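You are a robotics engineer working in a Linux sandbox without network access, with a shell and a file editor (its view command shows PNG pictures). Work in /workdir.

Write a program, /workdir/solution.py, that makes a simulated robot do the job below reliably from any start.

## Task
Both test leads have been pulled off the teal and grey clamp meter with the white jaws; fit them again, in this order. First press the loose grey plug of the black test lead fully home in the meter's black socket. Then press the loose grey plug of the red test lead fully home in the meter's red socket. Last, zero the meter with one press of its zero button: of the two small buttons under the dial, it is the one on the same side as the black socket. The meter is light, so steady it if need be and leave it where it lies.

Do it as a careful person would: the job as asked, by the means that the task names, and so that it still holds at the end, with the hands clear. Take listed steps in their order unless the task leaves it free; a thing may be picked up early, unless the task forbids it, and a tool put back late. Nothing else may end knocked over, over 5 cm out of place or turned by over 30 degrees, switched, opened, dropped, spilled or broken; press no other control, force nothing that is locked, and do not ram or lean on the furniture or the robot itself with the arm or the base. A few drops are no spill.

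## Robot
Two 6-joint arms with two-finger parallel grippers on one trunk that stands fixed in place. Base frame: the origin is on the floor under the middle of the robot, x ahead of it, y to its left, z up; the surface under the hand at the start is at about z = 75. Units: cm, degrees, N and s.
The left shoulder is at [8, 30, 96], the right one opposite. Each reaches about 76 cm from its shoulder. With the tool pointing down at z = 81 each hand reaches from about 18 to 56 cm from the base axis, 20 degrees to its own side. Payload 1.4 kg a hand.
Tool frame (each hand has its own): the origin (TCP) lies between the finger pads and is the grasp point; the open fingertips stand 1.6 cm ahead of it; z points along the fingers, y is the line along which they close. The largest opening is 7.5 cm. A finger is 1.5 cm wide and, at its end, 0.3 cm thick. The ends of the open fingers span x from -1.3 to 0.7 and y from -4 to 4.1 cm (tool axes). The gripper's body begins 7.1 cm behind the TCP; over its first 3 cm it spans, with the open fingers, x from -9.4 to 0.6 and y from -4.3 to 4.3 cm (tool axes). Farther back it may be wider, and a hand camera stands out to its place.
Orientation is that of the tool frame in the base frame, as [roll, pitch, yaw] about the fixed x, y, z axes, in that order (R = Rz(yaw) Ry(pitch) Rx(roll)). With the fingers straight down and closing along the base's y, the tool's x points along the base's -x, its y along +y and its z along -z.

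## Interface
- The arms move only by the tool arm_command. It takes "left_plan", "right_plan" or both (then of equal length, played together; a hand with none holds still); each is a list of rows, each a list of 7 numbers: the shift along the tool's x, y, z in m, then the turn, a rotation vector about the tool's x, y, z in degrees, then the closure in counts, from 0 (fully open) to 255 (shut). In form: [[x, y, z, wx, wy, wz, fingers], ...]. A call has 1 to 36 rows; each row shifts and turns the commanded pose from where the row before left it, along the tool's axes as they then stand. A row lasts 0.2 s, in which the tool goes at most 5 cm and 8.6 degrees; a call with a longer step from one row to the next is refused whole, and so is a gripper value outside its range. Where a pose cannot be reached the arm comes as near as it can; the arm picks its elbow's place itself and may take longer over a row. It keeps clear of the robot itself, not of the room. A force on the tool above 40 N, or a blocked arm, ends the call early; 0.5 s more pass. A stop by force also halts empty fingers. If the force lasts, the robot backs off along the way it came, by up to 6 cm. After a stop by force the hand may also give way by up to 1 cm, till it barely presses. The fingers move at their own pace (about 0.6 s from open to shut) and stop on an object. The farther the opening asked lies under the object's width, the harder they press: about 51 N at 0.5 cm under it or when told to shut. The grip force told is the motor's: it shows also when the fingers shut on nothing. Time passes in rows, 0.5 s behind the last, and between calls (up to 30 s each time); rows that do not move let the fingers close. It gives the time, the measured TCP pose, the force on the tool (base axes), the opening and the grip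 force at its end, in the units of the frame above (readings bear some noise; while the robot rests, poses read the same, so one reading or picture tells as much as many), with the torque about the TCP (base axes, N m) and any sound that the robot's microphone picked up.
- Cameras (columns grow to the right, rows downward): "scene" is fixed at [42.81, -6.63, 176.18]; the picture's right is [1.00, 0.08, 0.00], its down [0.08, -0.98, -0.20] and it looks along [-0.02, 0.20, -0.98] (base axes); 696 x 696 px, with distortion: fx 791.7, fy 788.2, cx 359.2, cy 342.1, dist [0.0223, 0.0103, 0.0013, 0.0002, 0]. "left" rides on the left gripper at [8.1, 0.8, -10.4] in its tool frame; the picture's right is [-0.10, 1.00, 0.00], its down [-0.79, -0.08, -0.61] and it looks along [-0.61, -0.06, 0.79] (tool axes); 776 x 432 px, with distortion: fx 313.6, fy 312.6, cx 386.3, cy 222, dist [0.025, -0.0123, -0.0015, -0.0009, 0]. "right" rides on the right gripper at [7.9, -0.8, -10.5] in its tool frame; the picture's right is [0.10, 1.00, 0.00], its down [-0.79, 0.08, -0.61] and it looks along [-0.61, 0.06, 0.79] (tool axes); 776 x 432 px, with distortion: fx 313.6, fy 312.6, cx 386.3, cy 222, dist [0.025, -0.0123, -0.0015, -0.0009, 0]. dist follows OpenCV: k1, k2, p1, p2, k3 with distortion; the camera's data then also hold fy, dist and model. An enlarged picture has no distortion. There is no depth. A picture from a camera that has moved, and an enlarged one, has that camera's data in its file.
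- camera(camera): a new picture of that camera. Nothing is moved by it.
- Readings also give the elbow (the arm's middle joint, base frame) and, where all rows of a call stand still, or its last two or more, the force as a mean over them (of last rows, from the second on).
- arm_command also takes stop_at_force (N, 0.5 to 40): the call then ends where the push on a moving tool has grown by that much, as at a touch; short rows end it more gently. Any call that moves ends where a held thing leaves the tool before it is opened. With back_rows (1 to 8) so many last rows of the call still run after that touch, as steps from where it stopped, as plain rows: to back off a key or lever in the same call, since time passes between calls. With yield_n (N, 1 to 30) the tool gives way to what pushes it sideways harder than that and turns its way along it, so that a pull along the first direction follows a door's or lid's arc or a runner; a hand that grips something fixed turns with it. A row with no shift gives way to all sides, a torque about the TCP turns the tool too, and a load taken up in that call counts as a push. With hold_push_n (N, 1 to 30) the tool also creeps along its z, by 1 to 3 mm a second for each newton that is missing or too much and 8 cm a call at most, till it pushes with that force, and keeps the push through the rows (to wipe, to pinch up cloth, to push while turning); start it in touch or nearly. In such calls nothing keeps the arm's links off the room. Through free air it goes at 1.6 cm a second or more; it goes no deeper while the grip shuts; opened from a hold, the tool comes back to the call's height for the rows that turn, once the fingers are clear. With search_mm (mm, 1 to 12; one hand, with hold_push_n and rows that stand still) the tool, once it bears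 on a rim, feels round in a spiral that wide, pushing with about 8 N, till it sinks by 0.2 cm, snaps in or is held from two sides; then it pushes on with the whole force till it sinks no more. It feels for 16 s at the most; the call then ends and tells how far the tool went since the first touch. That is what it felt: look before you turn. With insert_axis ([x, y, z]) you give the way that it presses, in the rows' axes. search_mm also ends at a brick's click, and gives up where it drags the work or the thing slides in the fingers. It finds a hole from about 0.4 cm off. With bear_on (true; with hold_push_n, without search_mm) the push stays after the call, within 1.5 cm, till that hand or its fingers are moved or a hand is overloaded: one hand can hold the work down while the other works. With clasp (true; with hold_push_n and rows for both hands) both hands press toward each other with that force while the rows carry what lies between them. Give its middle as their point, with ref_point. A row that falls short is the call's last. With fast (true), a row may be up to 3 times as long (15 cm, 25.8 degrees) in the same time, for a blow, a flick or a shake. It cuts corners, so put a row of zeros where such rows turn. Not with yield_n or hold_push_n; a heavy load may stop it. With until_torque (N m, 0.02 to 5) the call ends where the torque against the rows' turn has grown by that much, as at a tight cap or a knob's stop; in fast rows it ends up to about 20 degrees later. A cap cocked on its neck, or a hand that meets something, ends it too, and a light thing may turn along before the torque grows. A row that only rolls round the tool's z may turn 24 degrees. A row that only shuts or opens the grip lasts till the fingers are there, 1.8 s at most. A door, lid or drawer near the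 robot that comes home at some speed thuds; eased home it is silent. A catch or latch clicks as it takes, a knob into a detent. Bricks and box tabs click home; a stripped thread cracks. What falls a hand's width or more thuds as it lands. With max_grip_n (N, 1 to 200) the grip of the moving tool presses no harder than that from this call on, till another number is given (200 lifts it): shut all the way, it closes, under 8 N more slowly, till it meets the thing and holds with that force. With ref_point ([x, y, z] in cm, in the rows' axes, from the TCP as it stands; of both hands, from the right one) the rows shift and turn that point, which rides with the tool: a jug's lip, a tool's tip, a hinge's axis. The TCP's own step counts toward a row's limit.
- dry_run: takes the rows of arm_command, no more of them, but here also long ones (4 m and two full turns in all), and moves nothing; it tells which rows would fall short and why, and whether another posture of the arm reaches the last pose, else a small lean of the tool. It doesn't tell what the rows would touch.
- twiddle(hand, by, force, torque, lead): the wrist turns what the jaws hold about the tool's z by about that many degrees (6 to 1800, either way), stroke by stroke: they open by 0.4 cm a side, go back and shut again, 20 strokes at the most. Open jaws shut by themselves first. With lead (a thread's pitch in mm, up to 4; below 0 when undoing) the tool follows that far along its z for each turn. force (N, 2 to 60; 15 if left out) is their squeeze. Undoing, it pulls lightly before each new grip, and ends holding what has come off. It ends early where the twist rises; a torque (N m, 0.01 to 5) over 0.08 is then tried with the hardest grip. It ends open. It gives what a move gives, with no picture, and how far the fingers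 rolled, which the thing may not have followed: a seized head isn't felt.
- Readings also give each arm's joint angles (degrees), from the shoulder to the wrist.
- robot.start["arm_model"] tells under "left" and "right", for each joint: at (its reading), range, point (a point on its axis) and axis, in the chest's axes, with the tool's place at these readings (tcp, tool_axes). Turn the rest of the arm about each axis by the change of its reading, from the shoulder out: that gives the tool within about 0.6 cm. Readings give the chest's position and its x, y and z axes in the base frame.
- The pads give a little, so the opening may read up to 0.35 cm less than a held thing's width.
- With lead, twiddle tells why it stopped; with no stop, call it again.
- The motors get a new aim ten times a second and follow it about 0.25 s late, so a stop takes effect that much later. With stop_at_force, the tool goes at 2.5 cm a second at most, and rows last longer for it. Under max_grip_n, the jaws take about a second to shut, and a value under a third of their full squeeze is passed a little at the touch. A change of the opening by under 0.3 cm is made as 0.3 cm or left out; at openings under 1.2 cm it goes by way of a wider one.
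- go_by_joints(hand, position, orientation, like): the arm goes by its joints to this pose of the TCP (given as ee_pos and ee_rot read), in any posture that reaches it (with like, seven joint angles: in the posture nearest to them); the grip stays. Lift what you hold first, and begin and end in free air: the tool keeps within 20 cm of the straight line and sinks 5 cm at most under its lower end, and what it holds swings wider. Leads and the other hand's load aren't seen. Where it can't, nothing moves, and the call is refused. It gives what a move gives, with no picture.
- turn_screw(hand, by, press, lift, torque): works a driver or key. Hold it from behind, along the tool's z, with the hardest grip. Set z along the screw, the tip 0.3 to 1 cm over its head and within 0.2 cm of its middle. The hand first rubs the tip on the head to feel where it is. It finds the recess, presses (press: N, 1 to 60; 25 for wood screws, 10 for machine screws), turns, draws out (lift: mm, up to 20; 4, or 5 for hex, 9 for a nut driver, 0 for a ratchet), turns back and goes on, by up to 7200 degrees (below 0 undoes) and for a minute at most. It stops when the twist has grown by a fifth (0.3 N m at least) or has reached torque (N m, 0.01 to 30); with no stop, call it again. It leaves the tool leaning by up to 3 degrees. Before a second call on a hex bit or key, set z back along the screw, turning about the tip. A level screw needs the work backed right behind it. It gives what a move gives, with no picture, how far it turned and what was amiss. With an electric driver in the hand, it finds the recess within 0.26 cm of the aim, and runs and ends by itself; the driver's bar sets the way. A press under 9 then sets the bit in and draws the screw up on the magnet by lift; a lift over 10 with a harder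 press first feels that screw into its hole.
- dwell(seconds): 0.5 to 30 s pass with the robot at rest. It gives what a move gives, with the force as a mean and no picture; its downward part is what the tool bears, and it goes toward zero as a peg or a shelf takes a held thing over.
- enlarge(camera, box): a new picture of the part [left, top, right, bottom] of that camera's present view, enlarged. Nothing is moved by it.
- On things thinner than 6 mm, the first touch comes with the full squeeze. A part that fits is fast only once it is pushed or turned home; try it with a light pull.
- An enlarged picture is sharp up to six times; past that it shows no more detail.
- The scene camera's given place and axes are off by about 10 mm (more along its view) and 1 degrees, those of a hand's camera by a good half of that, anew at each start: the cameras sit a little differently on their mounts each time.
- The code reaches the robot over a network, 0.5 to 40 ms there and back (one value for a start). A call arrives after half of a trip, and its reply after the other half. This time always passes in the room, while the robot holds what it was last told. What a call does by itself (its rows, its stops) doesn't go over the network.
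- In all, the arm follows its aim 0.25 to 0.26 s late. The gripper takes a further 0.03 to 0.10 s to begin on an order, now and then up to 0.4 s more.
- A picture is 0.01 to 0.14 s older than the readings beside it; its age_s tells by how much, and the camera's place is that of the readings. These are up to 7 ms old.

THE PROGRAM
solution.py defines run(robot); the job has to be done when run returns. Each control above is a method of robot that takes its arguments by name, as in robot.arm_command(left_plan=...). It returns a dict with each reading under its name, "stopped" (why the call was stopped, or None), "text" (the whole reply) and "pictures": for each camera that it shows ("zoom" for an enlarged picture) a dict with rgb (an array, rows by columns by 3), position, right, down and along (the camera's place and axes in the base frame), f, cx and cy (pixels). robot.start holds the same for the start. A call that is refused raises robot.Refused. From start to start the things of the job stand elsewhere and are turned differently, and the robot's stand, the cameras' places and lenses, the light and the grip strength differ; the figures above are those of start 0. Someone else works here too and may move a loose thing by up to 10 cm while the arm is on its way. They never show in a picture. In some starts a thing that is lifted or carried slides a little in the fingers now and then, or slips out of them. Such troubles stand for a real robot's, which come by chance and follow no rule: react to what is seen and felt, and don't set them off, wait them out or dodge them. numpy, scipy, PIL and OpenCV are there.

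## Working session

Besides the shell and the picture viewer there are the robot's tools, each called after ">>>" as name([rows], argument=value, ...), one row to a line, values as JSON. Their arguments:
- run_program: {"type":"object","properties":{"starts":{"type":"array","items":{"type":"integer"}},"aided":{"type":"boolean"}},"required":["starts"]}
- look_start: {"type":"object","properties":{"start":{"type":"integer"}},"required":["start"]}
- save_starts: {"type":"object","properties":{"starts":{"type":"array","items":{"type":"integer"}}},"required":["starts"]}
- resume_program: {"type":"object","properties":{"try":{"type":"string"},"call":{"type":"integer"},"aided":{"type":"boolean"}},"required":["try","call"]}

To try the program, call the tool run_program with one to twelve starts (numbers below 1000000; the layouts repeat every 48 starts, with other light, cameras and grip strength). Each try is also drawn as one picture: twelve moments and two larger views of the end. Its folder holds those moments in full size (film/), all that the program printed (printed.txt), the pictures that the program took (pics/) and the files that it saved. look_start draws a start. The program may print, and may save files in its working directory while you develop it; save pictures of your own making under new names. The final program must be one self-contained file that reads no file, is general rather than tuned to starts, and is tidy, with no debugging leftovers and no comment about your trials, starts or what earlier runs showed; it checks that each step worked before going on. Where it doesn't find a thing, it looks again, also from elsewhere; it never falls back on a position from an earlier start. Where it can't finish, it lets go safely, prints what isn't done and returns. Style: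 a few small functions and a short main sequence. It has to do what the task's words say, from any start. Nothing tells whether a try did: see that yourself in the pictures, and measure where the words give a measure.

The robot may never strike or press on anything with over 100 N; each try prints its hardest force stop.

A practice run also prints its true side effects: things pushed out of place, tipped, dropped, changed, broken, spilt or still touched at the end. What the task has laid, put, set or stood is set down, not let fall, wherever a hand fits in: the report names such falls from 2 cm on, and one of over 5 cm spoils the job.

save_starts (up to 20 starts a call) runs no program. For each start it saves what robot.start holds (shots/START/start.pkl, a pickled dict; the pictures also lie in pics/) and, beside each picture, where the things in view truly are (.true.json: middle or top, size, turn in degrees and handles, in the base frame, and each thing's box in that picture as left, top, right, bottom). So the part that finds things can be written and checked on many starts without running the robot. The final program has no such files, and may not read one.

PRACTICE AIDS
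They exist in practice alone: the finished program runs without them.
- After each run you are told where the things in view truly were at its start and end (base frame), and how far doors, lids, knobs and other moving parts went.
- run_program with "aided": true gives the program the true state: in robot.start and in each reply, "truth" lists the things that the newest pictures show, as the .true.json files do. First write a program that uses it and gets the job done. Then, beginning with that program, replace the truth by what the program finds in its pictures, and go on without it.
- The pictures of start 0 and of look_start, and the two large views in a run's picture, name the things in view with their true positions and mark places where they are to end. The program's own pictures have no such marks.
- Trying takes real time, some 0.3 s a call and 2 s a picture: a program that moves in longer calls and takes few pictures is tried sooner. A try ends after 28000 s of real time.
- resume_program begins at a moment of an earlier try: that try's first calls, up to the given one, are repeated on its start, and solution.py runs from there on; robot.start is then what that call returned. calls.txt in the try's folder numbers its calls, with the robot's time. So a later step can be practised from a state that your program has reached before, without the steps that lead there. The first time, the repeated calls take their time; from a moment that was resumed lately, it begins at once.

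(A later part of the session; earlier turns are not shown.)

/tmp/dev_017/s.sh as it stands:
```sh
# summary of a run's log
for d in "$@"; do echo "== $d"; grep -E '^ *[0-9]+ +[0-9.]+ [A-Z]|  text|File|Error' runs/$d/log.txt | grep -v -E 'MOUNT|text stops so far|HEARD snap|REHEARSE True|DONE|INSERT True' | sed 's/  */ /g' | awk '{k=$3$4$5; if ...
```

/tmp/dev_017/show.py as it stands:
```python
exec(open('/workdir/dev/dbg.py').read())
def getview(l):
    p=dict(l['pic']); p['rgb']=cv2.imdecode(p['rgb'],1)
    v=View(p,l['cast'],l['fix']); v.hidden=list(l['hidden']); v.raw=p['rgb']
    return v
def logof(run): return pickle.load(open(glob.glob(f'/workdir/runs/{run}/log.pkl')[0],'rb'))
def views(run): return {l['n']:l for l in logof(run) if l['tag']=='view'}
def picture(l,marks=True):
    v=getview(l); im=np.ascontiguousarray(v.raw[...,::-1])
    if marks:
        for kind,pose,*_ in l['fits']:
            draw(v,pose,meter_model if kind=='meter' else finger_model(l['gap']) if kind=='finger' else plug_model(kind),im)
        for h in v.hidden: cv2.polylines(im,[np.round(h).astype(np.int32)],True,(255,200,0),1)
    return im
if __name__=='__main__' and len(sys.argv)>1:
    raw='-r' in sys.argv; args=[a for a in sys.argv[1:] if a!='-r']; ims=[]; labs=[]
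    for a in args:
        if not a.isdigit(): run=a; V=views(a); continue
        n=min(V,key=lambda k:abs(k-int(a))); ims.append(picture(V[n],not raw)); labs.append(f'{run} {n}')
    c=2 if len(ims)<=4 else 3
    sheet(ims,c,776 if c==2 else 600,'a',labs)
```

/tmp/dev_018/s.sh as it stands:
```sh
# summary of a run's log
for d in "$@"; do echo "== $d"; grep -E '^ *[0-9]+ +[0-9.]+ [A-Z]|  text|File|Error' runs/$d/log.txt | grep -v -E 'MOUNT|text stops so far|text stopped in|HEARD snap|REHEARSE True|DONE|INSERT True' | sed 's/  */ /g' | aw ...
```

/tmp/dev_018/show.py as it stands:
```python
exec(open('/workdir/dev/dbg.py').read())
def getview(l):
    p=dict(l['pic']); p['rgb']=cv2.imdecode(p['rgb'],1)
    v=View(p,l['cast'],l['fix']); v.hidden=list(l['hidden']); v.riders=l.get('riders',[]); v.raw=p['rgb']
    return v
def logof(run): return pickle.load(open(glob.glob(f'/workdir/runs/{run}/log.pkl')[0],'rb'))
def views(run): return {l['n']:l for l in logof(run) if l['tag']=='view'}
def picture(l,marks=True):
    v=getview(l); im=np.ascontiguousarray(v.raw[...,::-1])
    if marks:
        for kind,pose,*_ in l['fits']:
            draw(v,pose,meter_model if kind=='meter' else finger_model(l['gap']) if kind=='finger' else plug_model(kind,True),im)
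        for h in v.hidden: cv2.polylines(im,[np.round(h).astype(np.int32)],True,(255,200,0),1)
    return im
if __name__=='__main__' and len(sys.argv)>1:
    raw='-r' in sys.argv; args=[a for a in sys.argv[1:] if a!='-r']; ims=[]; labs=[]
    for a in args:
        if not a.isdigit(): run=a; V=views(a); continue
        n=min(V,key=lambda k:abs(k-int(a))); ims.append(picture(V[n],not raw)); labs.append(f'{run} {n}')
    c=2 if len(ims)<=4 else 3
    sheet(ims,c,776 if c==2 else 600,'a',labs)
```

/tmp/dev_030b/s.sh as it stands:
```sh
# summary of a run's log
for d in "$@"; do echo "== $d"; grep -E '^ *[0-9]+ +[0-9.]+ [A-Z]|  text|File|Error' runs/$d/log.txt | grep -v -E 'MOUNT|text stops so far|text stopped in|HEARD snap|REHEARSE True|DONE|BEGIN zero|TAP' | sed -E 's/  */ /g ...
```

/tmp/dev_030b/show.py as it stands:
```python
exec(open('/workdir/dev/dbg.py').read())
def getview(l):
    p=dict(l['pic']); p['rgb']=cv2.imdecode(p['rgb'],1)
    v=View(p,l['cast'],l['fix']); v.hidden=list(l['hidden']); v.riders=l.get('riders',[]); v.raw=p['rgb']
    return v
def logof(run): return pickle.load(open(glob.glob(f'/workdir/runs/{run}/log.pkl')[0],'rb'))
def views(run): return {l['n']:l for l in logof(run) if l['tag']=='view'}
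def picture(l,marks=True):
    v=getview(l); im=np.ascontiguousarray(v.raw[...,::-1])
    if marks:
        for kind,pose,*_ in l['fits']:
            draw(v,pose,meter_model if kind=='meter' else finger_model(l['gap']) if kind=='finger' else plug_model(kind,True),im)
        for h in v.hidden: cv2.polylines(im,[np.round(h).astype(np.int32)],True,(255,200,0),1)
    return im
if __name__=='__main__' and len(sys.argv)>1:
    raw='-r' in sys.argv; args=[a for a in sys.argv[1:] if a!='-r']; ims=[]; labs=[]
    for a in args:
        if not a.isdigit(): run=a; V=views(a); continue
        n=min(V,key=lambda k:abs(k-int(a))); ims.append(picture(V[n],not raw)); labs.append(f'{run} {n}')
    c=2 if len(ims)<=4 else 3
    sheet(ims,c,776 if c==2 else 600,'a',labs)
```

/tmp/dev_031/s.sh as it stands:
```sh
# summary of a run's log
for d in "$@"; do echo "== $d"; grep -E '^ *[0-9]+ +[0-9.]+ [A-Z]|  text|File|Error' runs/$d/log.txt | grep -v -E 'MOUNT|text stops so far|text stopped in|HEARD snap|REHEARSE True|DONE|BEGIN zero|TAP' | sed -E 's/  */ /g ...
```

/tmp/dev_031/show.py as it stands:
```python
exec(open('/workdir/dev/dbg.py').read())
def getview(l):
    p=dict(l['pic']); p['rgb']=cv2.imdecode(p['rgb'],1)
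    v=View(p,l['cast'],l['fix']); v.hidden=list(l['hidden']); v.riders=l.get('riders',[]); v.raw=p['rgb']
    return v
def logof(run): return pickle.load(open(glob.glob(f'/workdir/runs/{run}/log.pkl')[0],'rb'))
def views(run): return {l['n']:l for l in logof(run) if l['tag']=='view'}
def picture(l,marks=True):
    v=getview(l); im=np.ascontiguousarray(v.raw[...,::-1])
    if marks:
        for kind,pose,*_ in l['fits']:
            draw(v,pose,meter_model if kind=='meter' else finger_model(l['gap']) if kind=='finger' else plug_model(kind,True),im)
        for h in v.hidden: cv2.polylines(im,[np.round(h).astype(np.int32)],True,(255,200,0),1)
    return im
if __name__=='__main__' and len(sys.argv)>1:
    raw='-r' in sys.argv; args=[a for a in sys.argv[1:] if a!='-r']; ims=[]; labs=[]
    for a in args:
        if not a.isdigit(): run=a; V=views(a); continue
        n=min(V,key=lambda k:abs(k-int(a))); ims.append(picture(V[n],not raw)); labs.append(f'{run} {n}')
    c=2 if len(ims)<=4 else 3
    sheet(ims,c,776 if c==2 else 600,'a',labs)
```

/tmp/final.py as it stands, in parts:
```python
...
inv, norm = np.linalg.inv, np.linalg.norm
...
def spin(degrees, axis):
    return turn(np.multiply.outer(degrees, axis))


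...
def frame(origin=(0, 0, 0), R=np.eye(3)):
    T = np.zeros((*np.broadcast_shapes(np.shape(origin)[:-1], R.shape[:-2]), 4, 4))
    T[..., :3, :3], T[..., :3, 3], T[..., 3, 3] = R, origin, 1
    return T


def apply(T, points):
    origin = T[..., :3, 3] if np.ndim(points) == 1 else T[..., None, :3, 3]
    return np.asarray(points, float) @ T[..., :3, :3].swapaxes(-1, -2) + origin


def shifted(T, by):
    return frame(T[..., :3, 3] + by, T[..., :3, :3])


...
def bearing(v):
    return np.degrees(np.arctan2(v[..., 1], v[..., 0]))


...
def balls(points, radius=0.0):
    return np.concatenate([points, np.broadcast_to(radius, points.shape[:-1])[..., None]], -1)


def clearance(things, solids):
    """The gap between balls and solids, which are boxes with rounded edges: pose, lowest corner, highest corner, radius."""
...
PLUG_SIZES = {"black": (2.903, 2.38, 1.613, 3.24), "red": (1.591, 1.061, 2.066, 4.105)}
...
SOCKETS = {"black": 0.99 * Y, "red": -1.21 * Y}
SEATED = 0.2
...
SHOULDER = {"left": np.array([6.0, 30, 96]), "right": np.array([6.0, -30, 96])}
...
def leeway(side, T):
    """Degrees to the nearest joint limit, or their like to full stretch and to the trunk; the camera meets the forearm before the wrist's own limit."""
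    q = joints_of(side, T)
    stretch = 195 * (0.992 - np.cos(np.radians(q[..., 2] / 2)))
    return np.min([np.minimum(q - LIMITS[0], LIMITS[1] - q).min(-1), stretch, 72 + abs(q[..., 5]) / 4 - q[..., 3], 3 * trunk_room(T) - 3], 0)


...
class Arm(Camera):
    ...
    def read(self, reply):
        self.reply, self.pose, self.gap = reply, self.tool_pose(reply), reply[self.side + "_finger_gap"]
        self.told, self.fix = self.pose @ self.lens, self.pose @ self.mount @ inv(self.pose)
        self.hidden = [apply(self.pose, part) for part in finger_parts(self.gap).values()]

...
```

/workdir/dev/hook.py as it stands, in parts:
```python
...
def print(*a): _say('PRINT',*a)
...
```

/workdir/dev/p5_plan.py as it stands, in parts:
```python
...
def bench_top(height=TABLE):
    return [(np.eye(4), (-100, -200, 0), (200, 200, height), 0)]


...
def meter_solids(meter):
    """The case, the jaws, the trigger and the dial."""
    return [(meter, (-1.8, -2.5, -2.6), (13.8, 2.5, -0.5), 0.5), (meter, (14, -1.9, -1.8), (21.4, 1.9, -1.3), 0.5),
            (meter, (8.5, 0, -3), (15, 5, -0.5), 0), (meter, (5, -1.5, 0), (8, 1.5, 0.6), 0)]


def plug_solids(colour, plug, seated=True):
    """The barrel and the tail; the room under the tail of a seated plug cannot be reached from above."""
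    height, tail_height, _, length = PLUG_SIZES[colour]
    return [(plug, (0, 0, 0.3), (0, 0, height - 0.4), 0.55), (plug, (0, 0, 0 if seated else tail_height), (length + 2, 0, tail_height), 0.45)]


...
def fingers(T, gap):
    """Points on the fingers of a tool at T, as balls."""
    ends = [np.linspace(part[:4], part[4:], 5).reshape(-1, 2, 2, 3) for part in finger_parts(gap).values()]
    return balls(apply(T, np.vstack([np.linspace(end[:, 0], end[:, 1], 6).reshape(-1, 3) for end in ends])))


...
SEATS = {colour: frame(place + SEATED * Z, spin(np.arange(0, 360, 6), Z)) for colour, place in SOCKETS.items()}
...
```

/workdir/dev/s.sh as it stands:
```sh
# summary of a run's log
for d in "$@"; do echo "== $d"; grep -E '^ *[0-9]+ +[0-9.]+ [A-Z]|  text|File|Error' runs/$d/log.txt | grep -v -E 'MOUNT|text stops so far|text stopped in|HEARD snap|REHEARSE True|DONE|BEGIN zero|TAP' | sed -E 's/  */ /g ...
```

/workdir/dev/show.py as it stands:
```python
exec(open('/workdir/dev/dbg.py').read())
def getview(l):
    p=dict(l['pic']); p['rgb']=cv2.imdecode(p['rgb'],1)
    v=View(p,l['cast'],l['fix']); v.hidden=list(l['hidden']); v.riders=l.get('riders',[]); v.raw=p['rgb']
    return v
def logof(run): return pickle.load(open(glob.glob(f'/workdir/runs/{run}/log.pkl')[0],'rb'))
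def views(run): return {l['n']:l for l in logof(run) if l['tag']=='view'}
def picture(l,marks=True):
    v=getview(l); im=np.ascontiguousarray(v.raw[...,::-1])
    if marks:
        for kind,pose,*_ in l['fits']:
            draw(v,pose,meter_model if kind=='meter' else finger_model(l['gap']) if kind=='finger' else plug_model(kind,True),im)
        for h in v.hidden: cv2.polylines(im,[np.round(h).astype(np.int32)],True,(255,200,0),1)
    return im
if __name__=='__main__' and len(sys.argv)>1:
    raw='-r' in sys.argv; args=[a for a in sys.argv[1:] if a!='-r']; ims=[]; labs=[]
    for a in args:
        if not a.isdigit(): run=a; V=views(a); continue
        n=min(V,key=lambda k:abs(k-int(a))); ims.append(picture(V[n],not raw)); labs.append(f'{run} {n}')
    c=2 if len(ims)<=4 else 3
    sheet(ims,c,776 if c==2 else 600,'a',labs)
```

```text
truly, at the start (base frame, cm): black meter plug middle [30.6, -7.8, 76.4], turned -19.0 degrees; clamp meter middle [59.0, -9.5, 76.7], turned -108.0 degrees; red meter plug middle [40.6, -12.1, 75.6], turned 60.0 degrees; meter zero button middle [53.3, -6.5, 78.4], slid to -0.0 (shut 0.0, open 0.1); blue hook-up wire middle [46.3, -28.4, 78.1]; red hook-up wire middle [46.8, -28.6, 78.3]; circuit board middle [43.6, -36.6, 78.6], turned 177.0 degrees; black hook-up wire middle [47.0, -28.6, 78.0]; board holder middle [43.6, -36.6, 77.9], turned 177.0 degrees; red test probe middle [38.1, -28.0, 75.6], turned -87.0 degrees; orange hook-up wire middle [47.5, -28.8, 77.7]; black test probe middle [41.0, -26.7, 75.6], turned -85.0 degrees; teal hook-up wire middle [47.8, -28.9, 77.4]; probe station middle [42.8, -40.5, 76.4], turned 176.0 degrees; needle point three middle [44.6, -43.0, 78.8], turned to 0.2 degrees (shut 0.0, open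 -6.0); ribbon cable middle [52.2, -27.6, 77.0], turned to 0.2 degrees (shut 0.0, open 80.0)
truly, at the end (base frame, cm): black meter plug middle [49.7, -5.3, 79.7], turned 47.0 degrees; clamp meter middle [58.5, -10.5, 76.5], turned -107.0 degrees; red meter plug middle [49.0, -10.5, 79.0], turned -50.0 degrees; meter zero button middle [52.6, -7.6, 78.1], slid to -0.0 (shut 0.0, open 0.1); probe needle seven middle [36.8, -49.1, 78.9], slid to 0.0 (shut 0.0, open 1.2); needle post seven middle [38.1, -45.4, 78.7], turned to 0.0 degrees (shut 0.0, open 25.0); probe needle six middle [38.3, -49.5, 79.0], slid to 0.0 (shut 0.0, open 1.2); needle post six middle [39.5, -45.5, 78.7], turned to 0.0 degrees (shut 0.0, open 25.0); probe needle five middle [39.2, -49.4, 78.9], slid to 0.0 (shut 0.0, open 1.2); needle post five middle [40.9, -45.5, 78.7], turned to 0.0 degrees (shut 0.0, open 25.0); probe needle four middle [42.2, -45.4, 78.9], slid to 0.0 (shut 0.0, open 1.2); needle post four middle [42.4, -45.7, 78.7], turned to 0.0 degrees (shut 0.0, open 25.0); probe needle three middle [42.0, -50.6, 79.0], slid to 0.0 (shut 0.0, open 0.4); test lead clip middle [43.6, -51.4, 79.7], turned 176.0 degrees; needle post three middle [43.9, -45.8, 78.7], turned to 0.0 degrees (shut 0.0, open 25.0); probe needle two middle [43.8, -50.6, 79.0], slid to 0.0 (shut 0.0, open 0.4)
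truly, parts that move: meter zero button slides from 0 (shut) to 1 (open) mm: -0 at the start, -0 to -0 on the way, -0 at the end; needle point three turns from 0 (shut) to -6 (open) degrees: 0.2 at the start, 0.2 to 0.2 on the way, 0.2 at the end; ribbon cable turns from 0 (shut) to 80 (open) degrees: 0.2 at the start, -0.1 to 0.2 on the way, -0.1 at the end; meter hold button slides from 0 (shut) to 1 (open) mm: -0 at the start, -0 to -0 on the way, -0 at the end; probe needle seven slides from 0 (shut) to 12 (open) mm: 0 at the start, 0 to 0 on the way, 0 at the end; needle post seven turns from 0 (shut) to 25 (open) degrees: 0 at the start, 0 to 0 on the way, 0 at the end; probe needle six slides from 0 (shut) to 12 (open) mm: 0 at the start, 0 to 0 on the way, 0 at the end; probe needle five slides from 0 (shut) to 12 (open) mm: 0 at the start, 0 to 0 on the way, 0 at the end

start 99: the program ran to its end; ended at 238 s after 158 calls; force stops 0; side effects: none; picture: runs/033_start99/film.png
truly, at the start (base frame, cm): black meter plug middle [34.3, 19.6, 75.9], turned -141.0 degrees; clamp meter middle [61.1, -5.0, 76.7], turned -102.0 degrees; red meter plug middle [35.2, -4.0, 75.6], turned 13.0 degrees; meter zero button middle [55.0, -2.6, 78.4], slid to -0.0 (shut 0.0, open 0.1); circuit board middle [38.6, -31.6, 78.6], turned 177.0 degrees; board holder middle [38.6, -31.6, 77.9], turned 177.0 degrees; red hook-up wire middle [41.8, -23.6, 78.3]; blue hook-up wire middle [41.3, -23.4, 78.1]; black hook-up wire middle [42.0, -23.6, 78.0]; orange hook-up wire middle [42.5, -23.8, 77.7]; needle point three middle [39.6, -38.0, 78.8], turned to 0.2 degrees (shut 0.0, open -6.0); needle point two middle [40.9, -38.2, 78.8], turned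 to 0.2 degrees (shut 0.0, open -6.0); teal hook-up wire middle [42.8, -23.9, 77.4]; probe station middle [37.8, -35.5, 76.4], turned 176.0 degrees; needle point one middle [41.9, -38.2, 78.8], turned to 0.2 degrees (shut 0.0, open -6.0); channel one scope probe middle [47.8, -36.4, 78.6], turned 176.0 degrees
truly, at the end (base frame, cm): black meter plug middle [49.9, -1.9, 80.0], turned 149.0 degrees; clamp meter middle [60.7, -5.1, 76.6], turned -102.0 degrees; red meter plug middle [51.0, -6.0, 79.3], turned -56.0 degrees; meter zero button middle [54.7, -2.7, 78.4], slid to -0.0 (shut 0.0, open 0.1); probe needle seven middle [31.8, -44.1, 78.9], slid to 0.0 (shut 0.0, open 1.2); probe needle six middle [33.3, -44.5, 79.0], slid to 0.0 (shut 0.0, open 1.2); probe needle five middle [34.2, -44.4, 78.9], slid to 0.0 (shut 0.0, open 1.2); needle post seven middle [33.1, -40.4, 78.7], turned to 0.0 degrees (shut 0.0, open 25.0); needle post six middle [34.5, -40.5, 78.7], turned to 0.0 degrees (shut 0.0, open 25.0); needle post five middle [35.9, -40.5, 78.7], turned to 0.0 degrees (shut 0.0, open 25.0); probe needle three middle [37.0, -45.6, 79.0], slid to 0.0 (shut 0.0, open 0.4); probe needle four middle [37.2, -40.4, 78.9], slid to 0.0 (shut 0.0, open 1.2); test lead clip middle [38.6, -46.4, 79.7], turned 176.0 degrees; needle post four middle [37.4, -40.7, 78.7], turned to 0.0 degrees (shut 0.0, open 25.0); probe needle two middle [38.8, -45.6, 79.0], slid to 0.0 (shut 0.0, open 0.4); needle post three middle [38.9, -40.8, 78.7], turned to 0.0 degrees (shut 0.0, open 25.0)
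truly, parts that move: meter zero button slides from 0 (shut) to 1 (open) mm: -0 at the start, -0 to 1 on the way, -0 at the end; needle point three turns from 0 (shut) to -6 (open) degrees: 0.2 at the start, 0.2 to 0.2 on the way, 0.2 at the end; needle point two turns from 0 (shut) to -6 (open) degrees: 0.2 at the start, 0.2 to 0.2 on the way, 0.2 at the end; needle point one turns from 0 (shut) to -6 (open) degrees: 0.2 at the start, 0.2 to 0.2 on the way, 0.2 at the end; ribbon cable turns from 0 (shut) to 80 (open) degrees: -0 at the start, -0 to -0 on the way, -0 at the end; ribbon cable turns from 0 (shut) to 80 (open) degrees: -0.1 at the start, -0.1 to -0.1 on the way, -0.1 at the end; ribbon cable turns from 0 (shut) to 80 (open) degrees: 0.2 at the start, 0.2 to 0.2 on the way, 0.2 at the end; probe needle seven slides from 0 (shut) to 12 (open) mm: 0 at the start, 0 to 0 on the way, 0 at the end
```

```bash
cd /workdir; for s in 106 130 138 132 124 141 101 137 140 143 113 99; do echo -n "$s:$(grep -c 'HEARD.*click' runs/033_start$s/log.txt) "; done; echo; W=240 N=70 sh dev/s.sh 033_start140 033_start141 033_start137 033_start113 033_start106 033_start132 | grep -v -E 'REHEARSE|SURVEY' | sed -E 's/PRINT AGAIN: the plug has to be put down and taken anew. \| [0-9]+ BEGIN lay_down/LAY/; s/the commanded pose is now the measured one//g'
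```

```text
106:0 130:1 138:1 132:1 124:1 141:0 101:1 137:0 140:0 143:1 113:0 99:1 
== 033_start140

22 PLUG black [40.62 6.91 75. ] h-45 free 15 ease -168 lacks -1 
24 GRASP right seat [40.6 8.1 75.35] h-46 cost 7.3 flip 1 h134 t30 r-0 right 0 | 31 TAKEN 0.99 | 38 CARRY yaw 96 sl0 h-1 t27 r-2 | 51 PRESS 17 | 56 INSERT True
70 PLUG red [47.27 -7.8 75.01] h-142 ease -35 
72 GRASP right seat [47.01 -6.72 75.33] h-142 cost 19.5 flip 1 h38 t37 r1 right 0 | 86 TAKEN 0.96
90 PRINT AGAIN: the socket is out of reach with this grasp. | 90 BEGIN lay_down
114 PLUG red [50.95 -3.37 75.15] h-168 ease -14 
114 PRINT AGAIN: no hand can take the plug.
124 PLUG red [50.95 -3.37 75.15] h-168 ease -14 
124 PRINT AGAIN: no hand can take the plug.
134 PLUG red [50.95 -3.37 75.15] h-168 ease -14 
134 PRINT AGAIN: no hand can take the plug.
144 PLUG red [50.95 -3.37 75.15] h-168 ease -14 
144 PRINT AGAIN: no hand can take the plug.
154 PLUG red [50.95 -3.37 75.15] h-168 ease -14 
154 PRINT AGAIN: no hand can take the plug.
164 PLUG red [50.95 -3.37 75.15] h-168 ease -14 
164 PRINT AGAIN: no hand can take the plug.
174 PLUG red [50.95 -3.37 75.15] h-168 ease -14 
174 PRINT AGAIN: no hand can take the plug.
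184 PLUG red [50.95 -3.37 75.15] h-168 ease -14 
184 PRINT AGAIN: no hand can take the plug.
194 PLUG red [50.95 -3.37 75.15] h-168 ease -14 
194 PRINT AGAIN: no hand can take the plug.
204 PLUG red [50.95 -3.37 75.15] h-168 ease -15 
204 PRINT AGAIN: no hand can take the plug.
214 PLUG red [50.95 -3.37 75.15] h-168 ease -14 
214 PRINT AGAIN: no hand can take the plug.
224 PLUG red [50.95 -3.37 75.15] h-168 ease -14 
224 PRINT AGAIN: no hand can take the plug.
234 PLUG red [50.95 -3.37 75.15] h-168 ease -14 
234 PRINT AGAIN: no hand can take the plug.
244 PLUG red [50.95 -3.37 75.15] h-168 ease -14 
244 PRINT AGAIN: no hand can take the plug.
254 PLUG red [50.95 -3.37 75.15] h-168 ease -14 
254 PRINT AGAIN: no hand can take the plug.
264 PLUG red [50.95 -3.37 75.15] h-168 ease -14 
264 PRINT AGAIN: no hand can take the plug.
264 PRINT Not done: fit the red plug, zero the meter. | 264 END
== 033_start141

22 PLUG black [35.92 -8.83 75.01] h9 ease -158 
27 GRASP right seat [34.07 -8.58 74.92] h10 cost 18.6 flip 0 h10 t27 r-1 right 0 | 34 TAKEN 0.99 | 41 CARRY yaw -120 sl0 h-32 t30 r-1 | 57 PRESS 17 | 62 INSERT True
76 PLUG red [ 50.29 -17.85 75.02] h-88 ease -50 
78 GRASP right lay down [ 48.28 -16.69 74.08] h-88 cost 85.0 flip 1 h92 t11 r0 right 0 | 86 TAKEN 0.97
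89 LAY
112 PLUG red [ 43.7 -17.08 75.08] h-55 ease -100 
114 GRASP right lay down [ 41.52 -16.59 75.4 ] h-54 cost 87.5 flip 0 h-54 t8 r-4 right 10 | 120 TAKEN 0.99
123 LAY
146 PLUG red [ 52.24 -18.4 75.05] h-68 ease -75 
148 GRASP right lay down [ 50.21 -17.83 75.33] h-66 cost 89.4 flip 0 h-66 t41 r-7 right 0 | 154 TAKEN 0.99
157 LAY
180 PLUG red [ 49.8 -13.11 75.07] h-76 ease -69 
182 GRASP left lay down [ 47.3 -14.7 75.94] h-76 cost 88.7 flip 0 h-77 t38 r5 right 10 | 189 TAKEN 0.99
192 LAY
215 PLUG red [ 44.69 -18.01 75.02] h-86 ease -71 
217 GRASP right lay down [ 42.48 -17.88 74.71] h-85 cost 87.6 flip 1 h95 t44 r4 right 0 | 224 TAKEN 0.99
227 LAY
251 PLUG red [ 45.76 -10.87 75.08] h-83 ease -75 
253 GRASP left lay down [ 43.35 -12.17 75.89] h-83 cost 92.3 flip 0 h-83 t37 r-6 right 0
256 LATE
== 033_start137

24 PLUG black [52.2 5.98 75.02] h-134 free 8 ease -64 lacks 19 
26 GRASP right seat [50.35 7.72 76.41] h-137 cost 11.5 flip 1 h43 t37 r2 right 0 | 35 TAKEN 0.99 | 37 BEGIN draw_lead
63 PRINT AGAIN: the other hand has no room to steady the meter. | 63 BEGIN lay_down
83 PLUG black [47.58 9.23 75.03] h-117 free 10 ease -77 lacks 20 
85 GRASP left seat [45.4 9.4 75.12] h-115 cost 20.9 flip 0 h-115 t43 r-4 right 0 | 91 TAKEN 0.99 | 93 BEGIN draw_lead | 115 CARRY yaw 180 sl0 h-6 t46 r0 | 128 PRESS 17 | 131 PRESS 22 | 152 PRESS 17 | 155 PRESS 22
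158 STOPPED stopped in row 20 (left hand): the arm was blocked; 
158 PRINT AGAIN: the left arm has stopped in row 20 (left hand): the arm was blocked; . | 159 BEGIN lay_down
183 PLUG black [40.02 10.39 75.54] h-82 ease -124 
185 PRINT AGAIN: the plug is not where it was.
197 PLUG black [40.02 10.39 75.54] h-82 ease -124 
199 GRASP right hand over [38.13 11.28 76.33] h-85 cost 33.1 flip 1 h95 t37 r-0 right 0 | 206 TAKEN 0.54 | 209 BEGIN hand_over | 231 TAKEN 0.99 | 239 CARRY yaw 126 sl4 h-68 t37 r-3 | 253 PRESS 17 | 276 PRESS 17
301 LATE
== 033_start113

26 PLUG black [28.86 -6. 75.03] h5 ease -134  CROSSED
28 GRASP right seat [28.54 -8.16 75.23] h4 cost 22.4 flip 0 h3 t-6 r1 right 0 | 37 TAKEN 1.0 | 44 CARRY yaw 156 sl0 h137 t3 r2
96 PRINT AGAIN: the target has turned. | 97 BEGIN lay_down
148 PLUG black [37.37 -3.71 75.53] h71 ease -205 
150 GRASP left hand over [37.33 -5.77 75.95] h71 cost 31.1 flip 1 h-109 t40 r-0 right 0 | 161 TAKEN 0.49 | 164 BEGIN hand_over | 175 TAKEN 0.99 | 183 CARRY yaw 90 sl0 h72 t44 r5 | 196 PRESS 17 | 201 INSERT True
215 PLUG red [36.81 -5.38 75.07] h-5 free 5 ease -180 lacks 10 
217 GRASP right seat [36.48 -7.35 75.58] h-6 cost 14.2 flip 0 h-8 t-6 r7 right 0 | 224 TAKEN 0.94 | 226 BEGIN draw_lead | 247 CARRY yaw -60 sl4 h-79 t1 r-4 | 263 PRESS 17 | 268 INSERT True
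271 LATE
== 033_start106

24 PLUG black [44.07 20.55 75.04] h148 ease 17 
26 GRASP left lay down [43.97 20.19 75. ] h147 cost 58.4 flip 1 h-33 t11 r-2 right 0 | 33 TAKEN 0.99
36 LAY
60 PLUG black [36.59 16.17 75.44] h151 ease 41 
62 GRASP right hand over [37.36 16.9 76.63] h153 cost 47.2 flip 0 h155 t-1 r-10 right 0 | 70 TAKEN 0.59 | 73 BEGIN hand_over
79 PRINT AGAIN: the plug is not where it was. | 81 BEGIN lay_down
103 PLUG black [40.21 19.6 75.21] h-42 ease 135 
105 GRASP left seat [40.81 18.46 74.71] h-43 cost 31.2 flip 0 h-42 t39 r-19 right 20 | 119 TAKEN 0.99 | 126 CARRY yaw 138 sl4 h-42 t47 r-1
130 PRINT AGAIN: the meter is not where it was. | 130 BEGIN lay_down
153 PLUG black [39.66 26.81 75.15] h-40 ease -186 
155 GRASP left seat [40.04 26.29 74.66] h-41 cost 38.0 flip 0 h-47 t27 r21 right 0 | 161 TAKEN 0.99 | 168 CARRY yaw 168 sl4 h-12 t48 r1 | 188 PRESS 17 | 193 INSERT True
206 PLUG red [36.49 19.33 75.11] h-167 ease -23  CROSSED
208 GRASP left seat [36.63 18.95 74.76] h-168 cost 60.5 flip 1 h12 t45 r-4 right 10 | 212 TAKEN 0.99 | 219 CARRY yaw -30 sl4 h-32 t39 r1 | 234 PRESS 17 | 240 INSERT True
257 LATE
== 033_start132

22 PLUG black [40.73 -5.74 75.18] h-5 ease -139 
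24 GRASP left seat [41.76 -5.58 75.85] h-4 cost 12.3 flip 0 h-8 t30 r17 right 10 | 33 TAKEN 0.99 | 40 CARRY yaw 174 sl0 h-96 t48 r-0 | 53 PRESS 17 | 59 INSERT True
73 PLUG red [31.64 -9.59 75.06] h144 ease 34 
75 GRASP right seat [ 32.95 -10.95 75.31] h146 cost 17.5 flip 1 h-34 t29 r-3 right 10 | 81 TAKEN 0.99
88 PRINT AGAIN: the socket is out of reach with this grasp. | 88 BEGIN lay_down
114 PLUG red [ 30.73 -13.97 75.23] h171 ease 58  CROSSED
118 GRASP right lay down [ 31.35 -14.73 75.45] h174 cost 68.4 flip 1 h-6 t-6 r0 right 0 | 124 TAKEN 0.52
127 LAY
149 PLUG red [ 34.58 -14.46 75.17] h-180 ease 48 
151 GRASP right seat [ 35.31 -15.43 74.22] h-178 cost 29.5 flip 1 h2 t22 r-4 right 28 | 157 TAKEN 0.97
161 PRINT AGAIN: the socket is out of reach with this grasp. | 161 BEGIN lay_down
184 PLUG red [ 33.06 -15.57 75.21] h174 ease 55  CROSSED
191 GRASP left seat [ 34. -15.57 76.33] h175 cost 69.9 flip 1 h-6 t33 r-10 right 28 | 201 TAKEN 0.97 | 208 CARRY yaw 12 sl4 h-80 t33 r2 | 222 PRESS 17 | 227 INSERT True
```

```bash
cd /workdir; awk '$1>=56 && $1<=114' runs/033_start140/log.txt | grep -v -E 'nudge|settle|text' | cut -c1-140 | sed -E 's/lag.*gap/gap/; s/  */ /g' | awk '$1<=72 || $1>=86'; python3 dev/show.py 033_start140 -r 70 89 114 113
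```

```text
 56 69.3 move r 2 [54.07 -6.87 87.52] h-0 t30 r-2 gap 1.79 lee16
 56 69.3 INSERT True
 57 70.8 move r 3 [54.14 -6.78 87.86] h-0 t30 r-2 gap 7.49 lee16
 58 75.3 move r 20 [37.92 3.17 88.38] h135 t30 r0 gap 7.49 lee8
 59 76.8 move l 3 [24.92 44.98 93.88] h35 t15 r0 gap 7.49 lee15
 60 82.2 move r 24 [ 25.01 -44.91 93.92] h-35 t15 r0 gap 7.49 lee15
 61 82.2 fit scene meter [56.03 -8.19 78.38] z[0.02 0.03 1. ] h85 0.80 344 moved [-0.84 0.17 0.28] 3
 61 82.2 SURVEY [56.17 -8.22 78.1 ] z[0.02 0.03 1. ] h85 ['black'] False
 68 82.2 fit scene red [46.86 -7.72 76.08] z[-0. -0.03 1. ] h-142 0.90 169 moved [ 0.41 -0.71 1.08] 59
 70 82.2 PLUG red [47.27 -7.8 75.01] z[-0. -0.03 1. ] h-142 anchor [-4.42 31.12] free inf ease -35 lacks -inf spots 126
 71 103.7 move r 14 [43.79 -9. 83.7 ] h37 t36 r1 gap 2.59 lee41
 72 103.7 fit right red [47.01 -6.72 75.33] z[-0.01 -0.03 1. ] h-142 0.89 115 moved [ 0.56 -0.06 -0.38] 1
 72 103.7 GRASP right seat [47.01 -6.72 75.33] z[-0.01 -0.03 1. ] h-142 cost 19.5 flip 1 h38 t37 r1 right 0
 86 134.4 move r 3 [46.76 -7.09 77.32] h37 t39 r0 gap 0.96 lee47
 86 134.4 TAKEN 0.96
 87 135.5 move r 3 [45.68 -7.68 79.73] h37 t38 r0 gap 0.96 lee44
 88 135.5 fit right red [46.12 -7.36 77.58] z[-0.02 -0.03 1. ] h-148 0.67 47 moved [-0.06 -0.07 -0.03] 5
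 88 135.5 fit right red [46.09 -7.37 77.59] z[-0.01 -0.03 1. ] h-148 0.70 50 moved [0.31 0.2 0.02] 1
 89 137.6 move r 4 [43.99 -8.76 83.79] h37 t37 r1 gap 0.96 lee40
 90 137.6 fit right red [44.39 -8.57 81.78] z[-0.01 -0.04 1. ] h-149 0.55 38 moved [ 0.01 -0.11 0.15] 2
 90 137.6 fit right red [44.32 -8.62 81.81] z[-0. -0.04 1. ] h-149 0.57 39 moved [0.27 0.16 0.04] 1
 90 137.6 PRINT Starting this step again: the socket is out of reach with this grasp.
 90 137.6 BEGIN lay_down
 91 140.2 move r 2 [43.5 -9.03 85.08] h37 t36 r1 gap 0.96 lee41
 92 141.8 move r 5 [44.98 -1.71 85.07] h37 t33 r-0 gap 0.96 lee47
 93 144.5 move r 11 [47.36 1.03 81.36] h38 t40 r0 gap 0.96 lee48
 94 145.6 move r 3 [47.13 1.11 80.92] h38 t40 r1 gap 0.96 lee48
 95 146.7 move r 3 [46.41 1.46 79.67] h39 t39 r2 gap 0.96 lee48
 96 147.8 move r 3 [46.26 1.62 79.3 ] h39 t39 r2 gap 0.96 lee48
 97 148.9 move r 3 [45.94 1.77 78.83] h40 t38 r2 gap 0.96 lee48
 98 150.1 move r 3 [45.71 1.56 77.6 ] h39 t38 r2 gap 0.96 lee48
 99 151.2 move r 3 [45.78 1.63 77.49] h39 t38 r2 gap 0.96 lee48
 99 151.2 DONE lay_down
100 152.5 move r 3 [45.98 1.54 77.07] h39 t38 r2 gap 1.73 lee48
101 154.0 move r 5 [47.32 0.69 80.85] h37 t39 r0 gap 1.76 lee48
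102 154.9 move r 2 [46.84 0.17 82.08] h37 t37 r-0 gap 1.76 lee48
103 156.4 move r 3 [46.5 0.5 82.11] h38 t37 r1 gap 7.46 lee48
104 160.4 move r 17 [ 25.24 -45.08 94.05] h-35 t15 r-0 gap 7.46 lee15
105 160.4 fit scene meter [53.32 -6.81 78.18] z[0.01 0.02 1. ] h66 0.86 370 moved [-2.85 1.4 0.08] 19
105 160.4 SURVEY [53.36 -6.82 78.1 ] z[0.01 0.02 1. ] h66 ['black'] False
112 160.4 fit scene red [48.42 -3.19 81.14] z[-0.42 -0.01 0.91] h-168 0.88 159 moved [-1.66 -0.39 6.14] 35
114 160.4 PLUG red [50.95 -3.37 75.15] z[-0.42 -0.01 0.91] h-168 anchor [-15.93 41.22] free inf ease -14 lacks -inf spots 140
114 160.4 PRINT Starting this step again: no hand can take the plug.
```

View /workdir/viz/a.png

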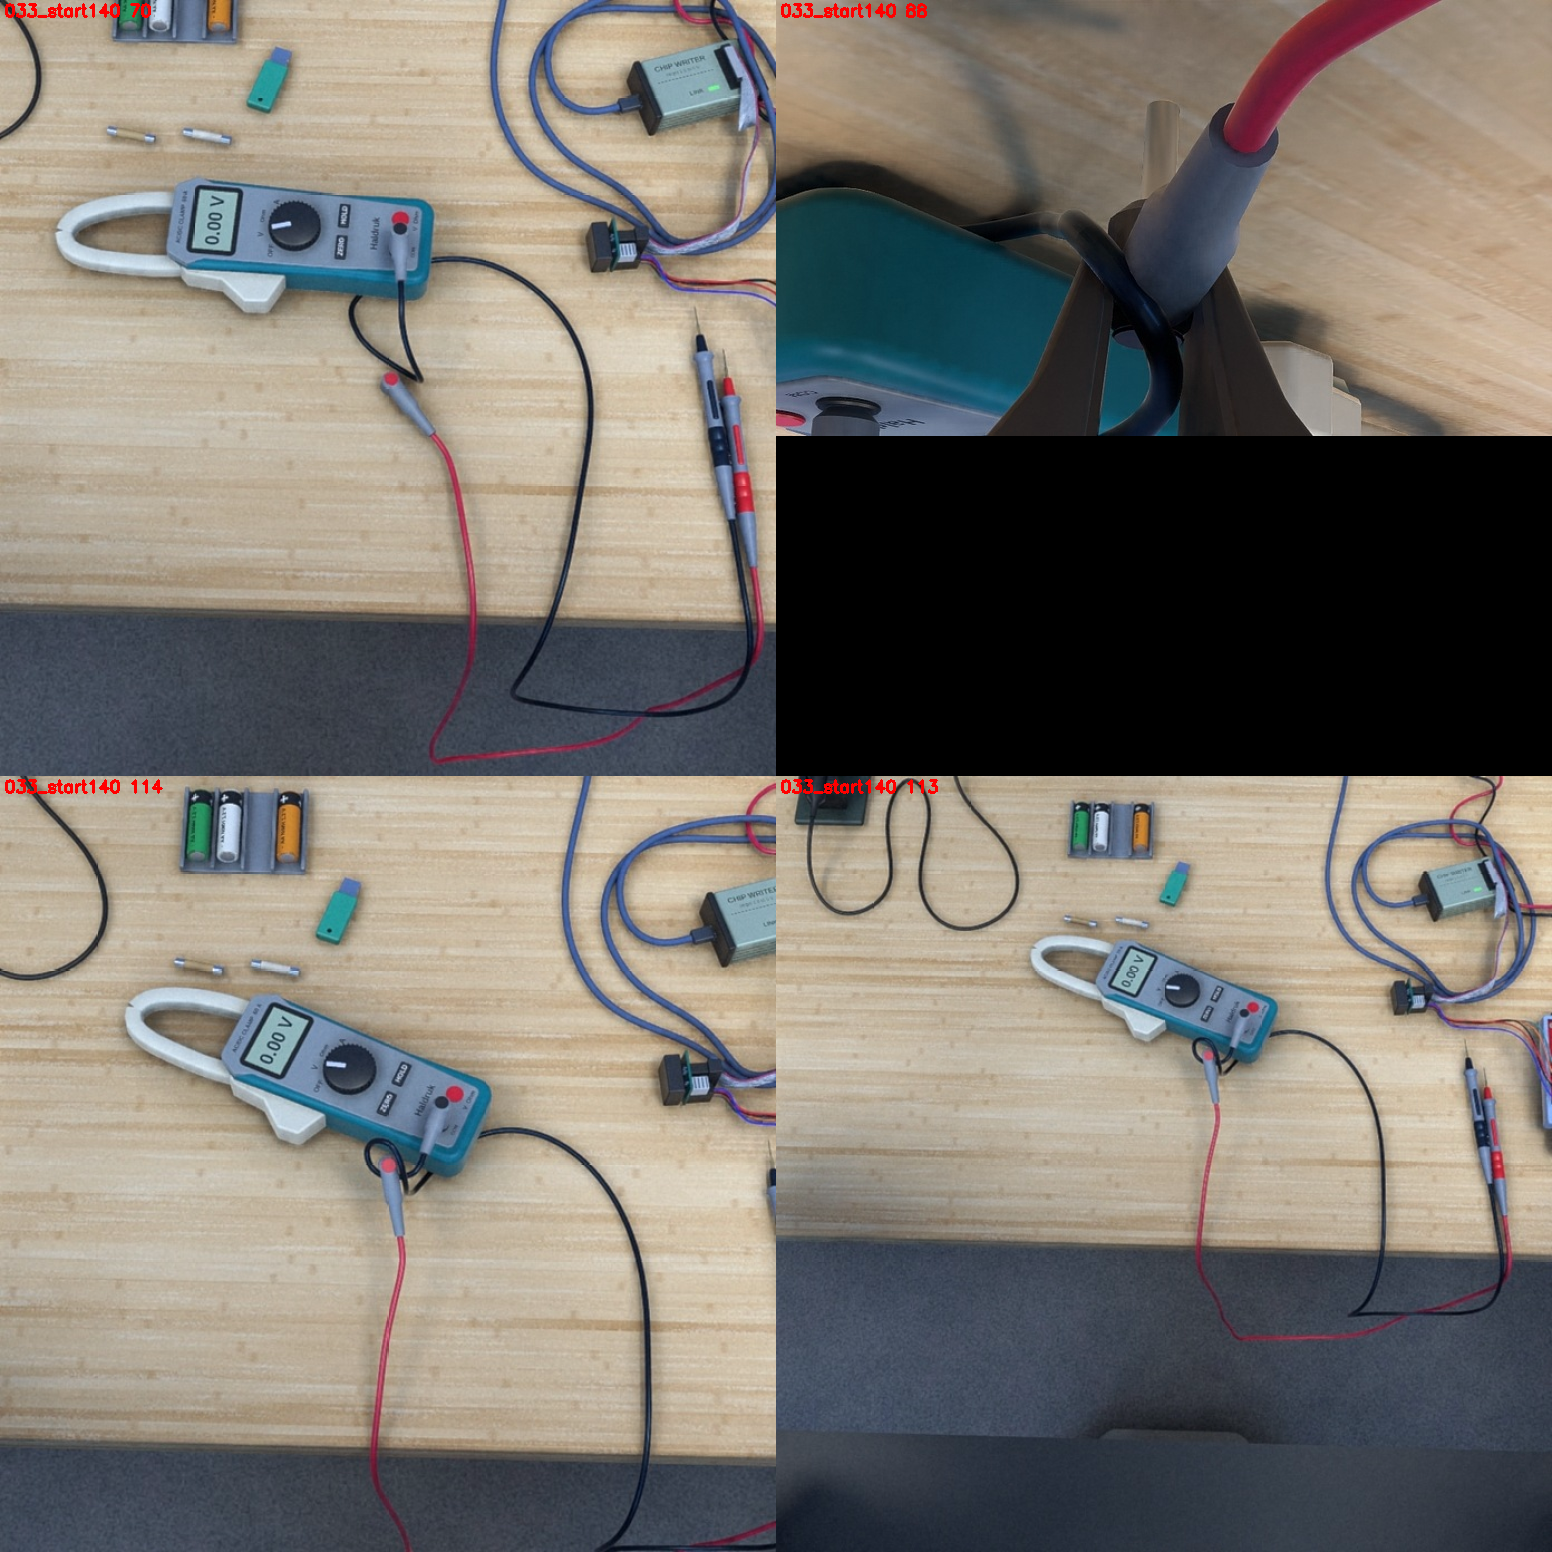

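```bash
cd /workdir; cat > dev/t59.py <<'E'
import re
exec(open('dev/show.py').read().split("if __name__")[0])
class B:
    def __init__(s,m): s.meter=m; s.seated={}; s.failed=[]; s.meters={k:m for k in SHOULDER}; s.hindrance=0
    def doubt(s,k,T): return 0
    def failures(s,k): return 0
def case(run,n,yaw,meter,side,n_meter=None):
    V=views(run); l=V[n]; f=max(l['fits'],key=lambda f:f[2]*f[3]); held=inv(l['pose'])@l['fits'][0][1]
    if n_meter: meter=V[n_meter]['fits'][-1][1]
    b=B(meter); b.seated={'black':frame(SOCKETS['black']+SEATED*Z,spin(yaw,Z))}
    seats=SEATS['red']; poses=seats@inv(held)
    print(run,'tool in plug',inv(held)[:3,3],inv(held)[:3,2],inv(held)[:3,1])
    lee=leeway(side,meter@poses); lee2=leeway(side,shifted(meter@poses,6*Z))
    sol=bench_top(meter[2,3]-3.1)+meter_solids(meter); oth=plug_solids('black',b.seated['black'])
    tails=balls(apply(seats,np.outer(range(1,7),X)+PLUG_SIZES['red'][1]*Z),0.5)
    for k in range(60):
        if lee[k]>-3: print(f'  y{bearing(seats[k,:3,0]):.0f} lee {lee[k]:.0f} {lee2[k]:.0f} fing-meter {clearance(fingers(meter@poses[k],1.7),sol):.2f} fing-black {clearance(fingers(poses[k],1.4),oth):.2f} tail {clearance(tails[k],oth):.2f}')
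case('033_start140',90,96,frame((55.9,-7.15,78.4),spin(85,Z)),'right')
case('033_start132',88,174,None,'right',87)
E
python3 dev/t59.py
```

```text
033_start140 tool in plug [ 0.38 -0.09  2.02] [-0.58 -0.05 -0.81] [ 0.1  -0.99 -0.01]
  y30 lee -2 -7 fing-meter 0.63 fing-black 0.02 tail 0.86
  y36 lee -2 -3 fing-meter 0.63 fing-black -0.15 tail 0.75
  y42 lee -2 -2 fing-meter 0.63 fing-black -0.34 tail 0.65
  y48 lee 1 -2 fing-meter 0.63 fing-black -0.37 tail 0.47
  y54 lee 6 1 fing-meter 0.63 fing-black -0.20 tail 0.26
  y60 lee 10 5 fing-meter 0.63 fing-black -0.09 tail 0.05
  y66 lee 13 8 fing-meter 0.63 fing-black -0.11 tail -0.16
  y72 lee 17 12 fing-meter 0.63 fing-black -0.04 tail -0.36
  y78 lee 20 15 fing-meter 0.63 fing-black 0.09 tail -0.57
  y84 lee 22 17 fing-meter 0.63 fing-black 0.26 tail -0.75
  y90 lee 24 19 fing-meter 0.63 fing-black 0.28 tail -0.87
  y96 lee 26 21 fing-meter 0.63 fing-black 0.10 tail -0.75
  y102 lee 27 22 fing-meter 0.63 fing-black -0.07 tail -0.57
  y108 lee 28 23 fing-meter 0.63 fing-black -0.20 tail -0.36
  y114 lee 28 23 fing-meter 0.63 fing-black -0.21 tail -0.16
  y120 lee 28 23 fing-meter 0.63 fing-black -0.20 tail 0.05
  y126 lee 28 23 fing-meter 0.63 fing-black -0.36 tail 0.26
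  y132 lee 27 22 fing-meter 0.63 fing-black -0.31 tail 0.47
  y138 lee 25 20 fing-meter 0.63 fing-black -0.25 tail 0.65
  y144 lee 23 18 fing-meter 0.63 fing-black -0.09 tail 0.75
  y150 lee 21 16 fing-meter 0.63 fing-black 0.04 tail 0.86
  y156 lee 18 13 fing-meter 0.63 fing-black 0.14 tail 0.96
  y162 lee 15 10 fing-meter 0.63 fing-black 0.26 tail 1.07
  y168 lee 11 6 fing-meter 0.63 fing-black 0.32 tail 1.17
  y174 lee 7 2 fing-meter 0.63 fing-black 0.38 tail 1.27
  y180 lee 3 -2 fing-meter 0.63 fing-black 0.40 tail 1.37
  y-174 lee -2 -2 fing-meter 0.63 fing-black 0.38 tail 1.46
  y-168 lee -2 -4 fing-meter 0.63 fing-black 0.35 tail 1.55
  y-162 lee -2 -8 fing-meter 0.63 fing-black 0.31 tail 1.63
033_start132 tool in plug [ 0.45 -0.08  1.85] [-0.39 -0.02 -0.92] [ 0.06 -1.   -0.01]
  y42 lee -2 -8 fing-meter 0.44 fing-black -0.24 tail 0.65
  y48 lee -2 -5 fing-meter 0.44 fing-black -0.28 tail 0.47
  y54 lee -2 -3 fing-meter 0.44 fing-black -0.16 tail 0.26
  y60 lee 0 -2 fing-meter 0.44 fing-black -0.02 tail 0.05
  y66 lee 2 -2 fing-meter 0.44 fing-black -0.00 tail -0.16
  y72 lee 4 -1 fing-meter 0.44 fing-black 0.04 tail -0.36
  y78 lee 5 0 fing-meter 0.44 fing-black 0.15 tail -0.57
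  y84 lee 7 2 fing-meter 0.44 fing-black 0.28 tail -0.75
  y90 lee 8 3 fing-meter 0.44 fing-black 0.36 tail -0.85
  y96 lee 9 4 fing-meter 0.44 fing-black 0.25 tail -0.75
  y102 lee 10 4 fing-meter 0.44 fing-black 0.09 tail -0.66
  y108 lee 10 5 fing-meter 0.44 fing-black -0.03 tail -0.59
  y114 lee 10 5 fing-meter 0.44 fing-black -0.09 tail -0.54
  y120 lee 10 5 fing-meter 0.44 fing-black -0.06 tail -0.71
  y126 lee 10 5 fing-meter 0.44 fing-black -0.24 tail -0.91
  y132 lee 9 4 fing-meter 0.44 fing-black -0.32 tail -0.77
  y138 lee 8 3 fing-meter 0.44 fing-black -0.28 tail -0.79
  y144 lee 7 2 fing-meter 0.44 fing-black -0.16 tail -0.76
  y150 lee 6 1 fing-meter 0.44 fing-black -0.09 tail -0.80
  y156 lee 5 -0 fing-meter 0.44 fing-black -0.02 tail -0.54
  y162 lee 3 -2 fing-meter 0.44 fing-black 0.07 tail 0.07
  y168 lee 1 -2 fing-meter 0.44 fing-black 0.19 tail 0.69
  y174 lee -1 -3 fing-meter 0.44 fing-black 0.33 tail 1.24
  y180 lee -2 -6 fing-meter 0.44 fing-black 0.40 tail 1.34
  y-174 lee -2 -8 fing-meter 0.44 fing-black 0.40 tail 1.45
```

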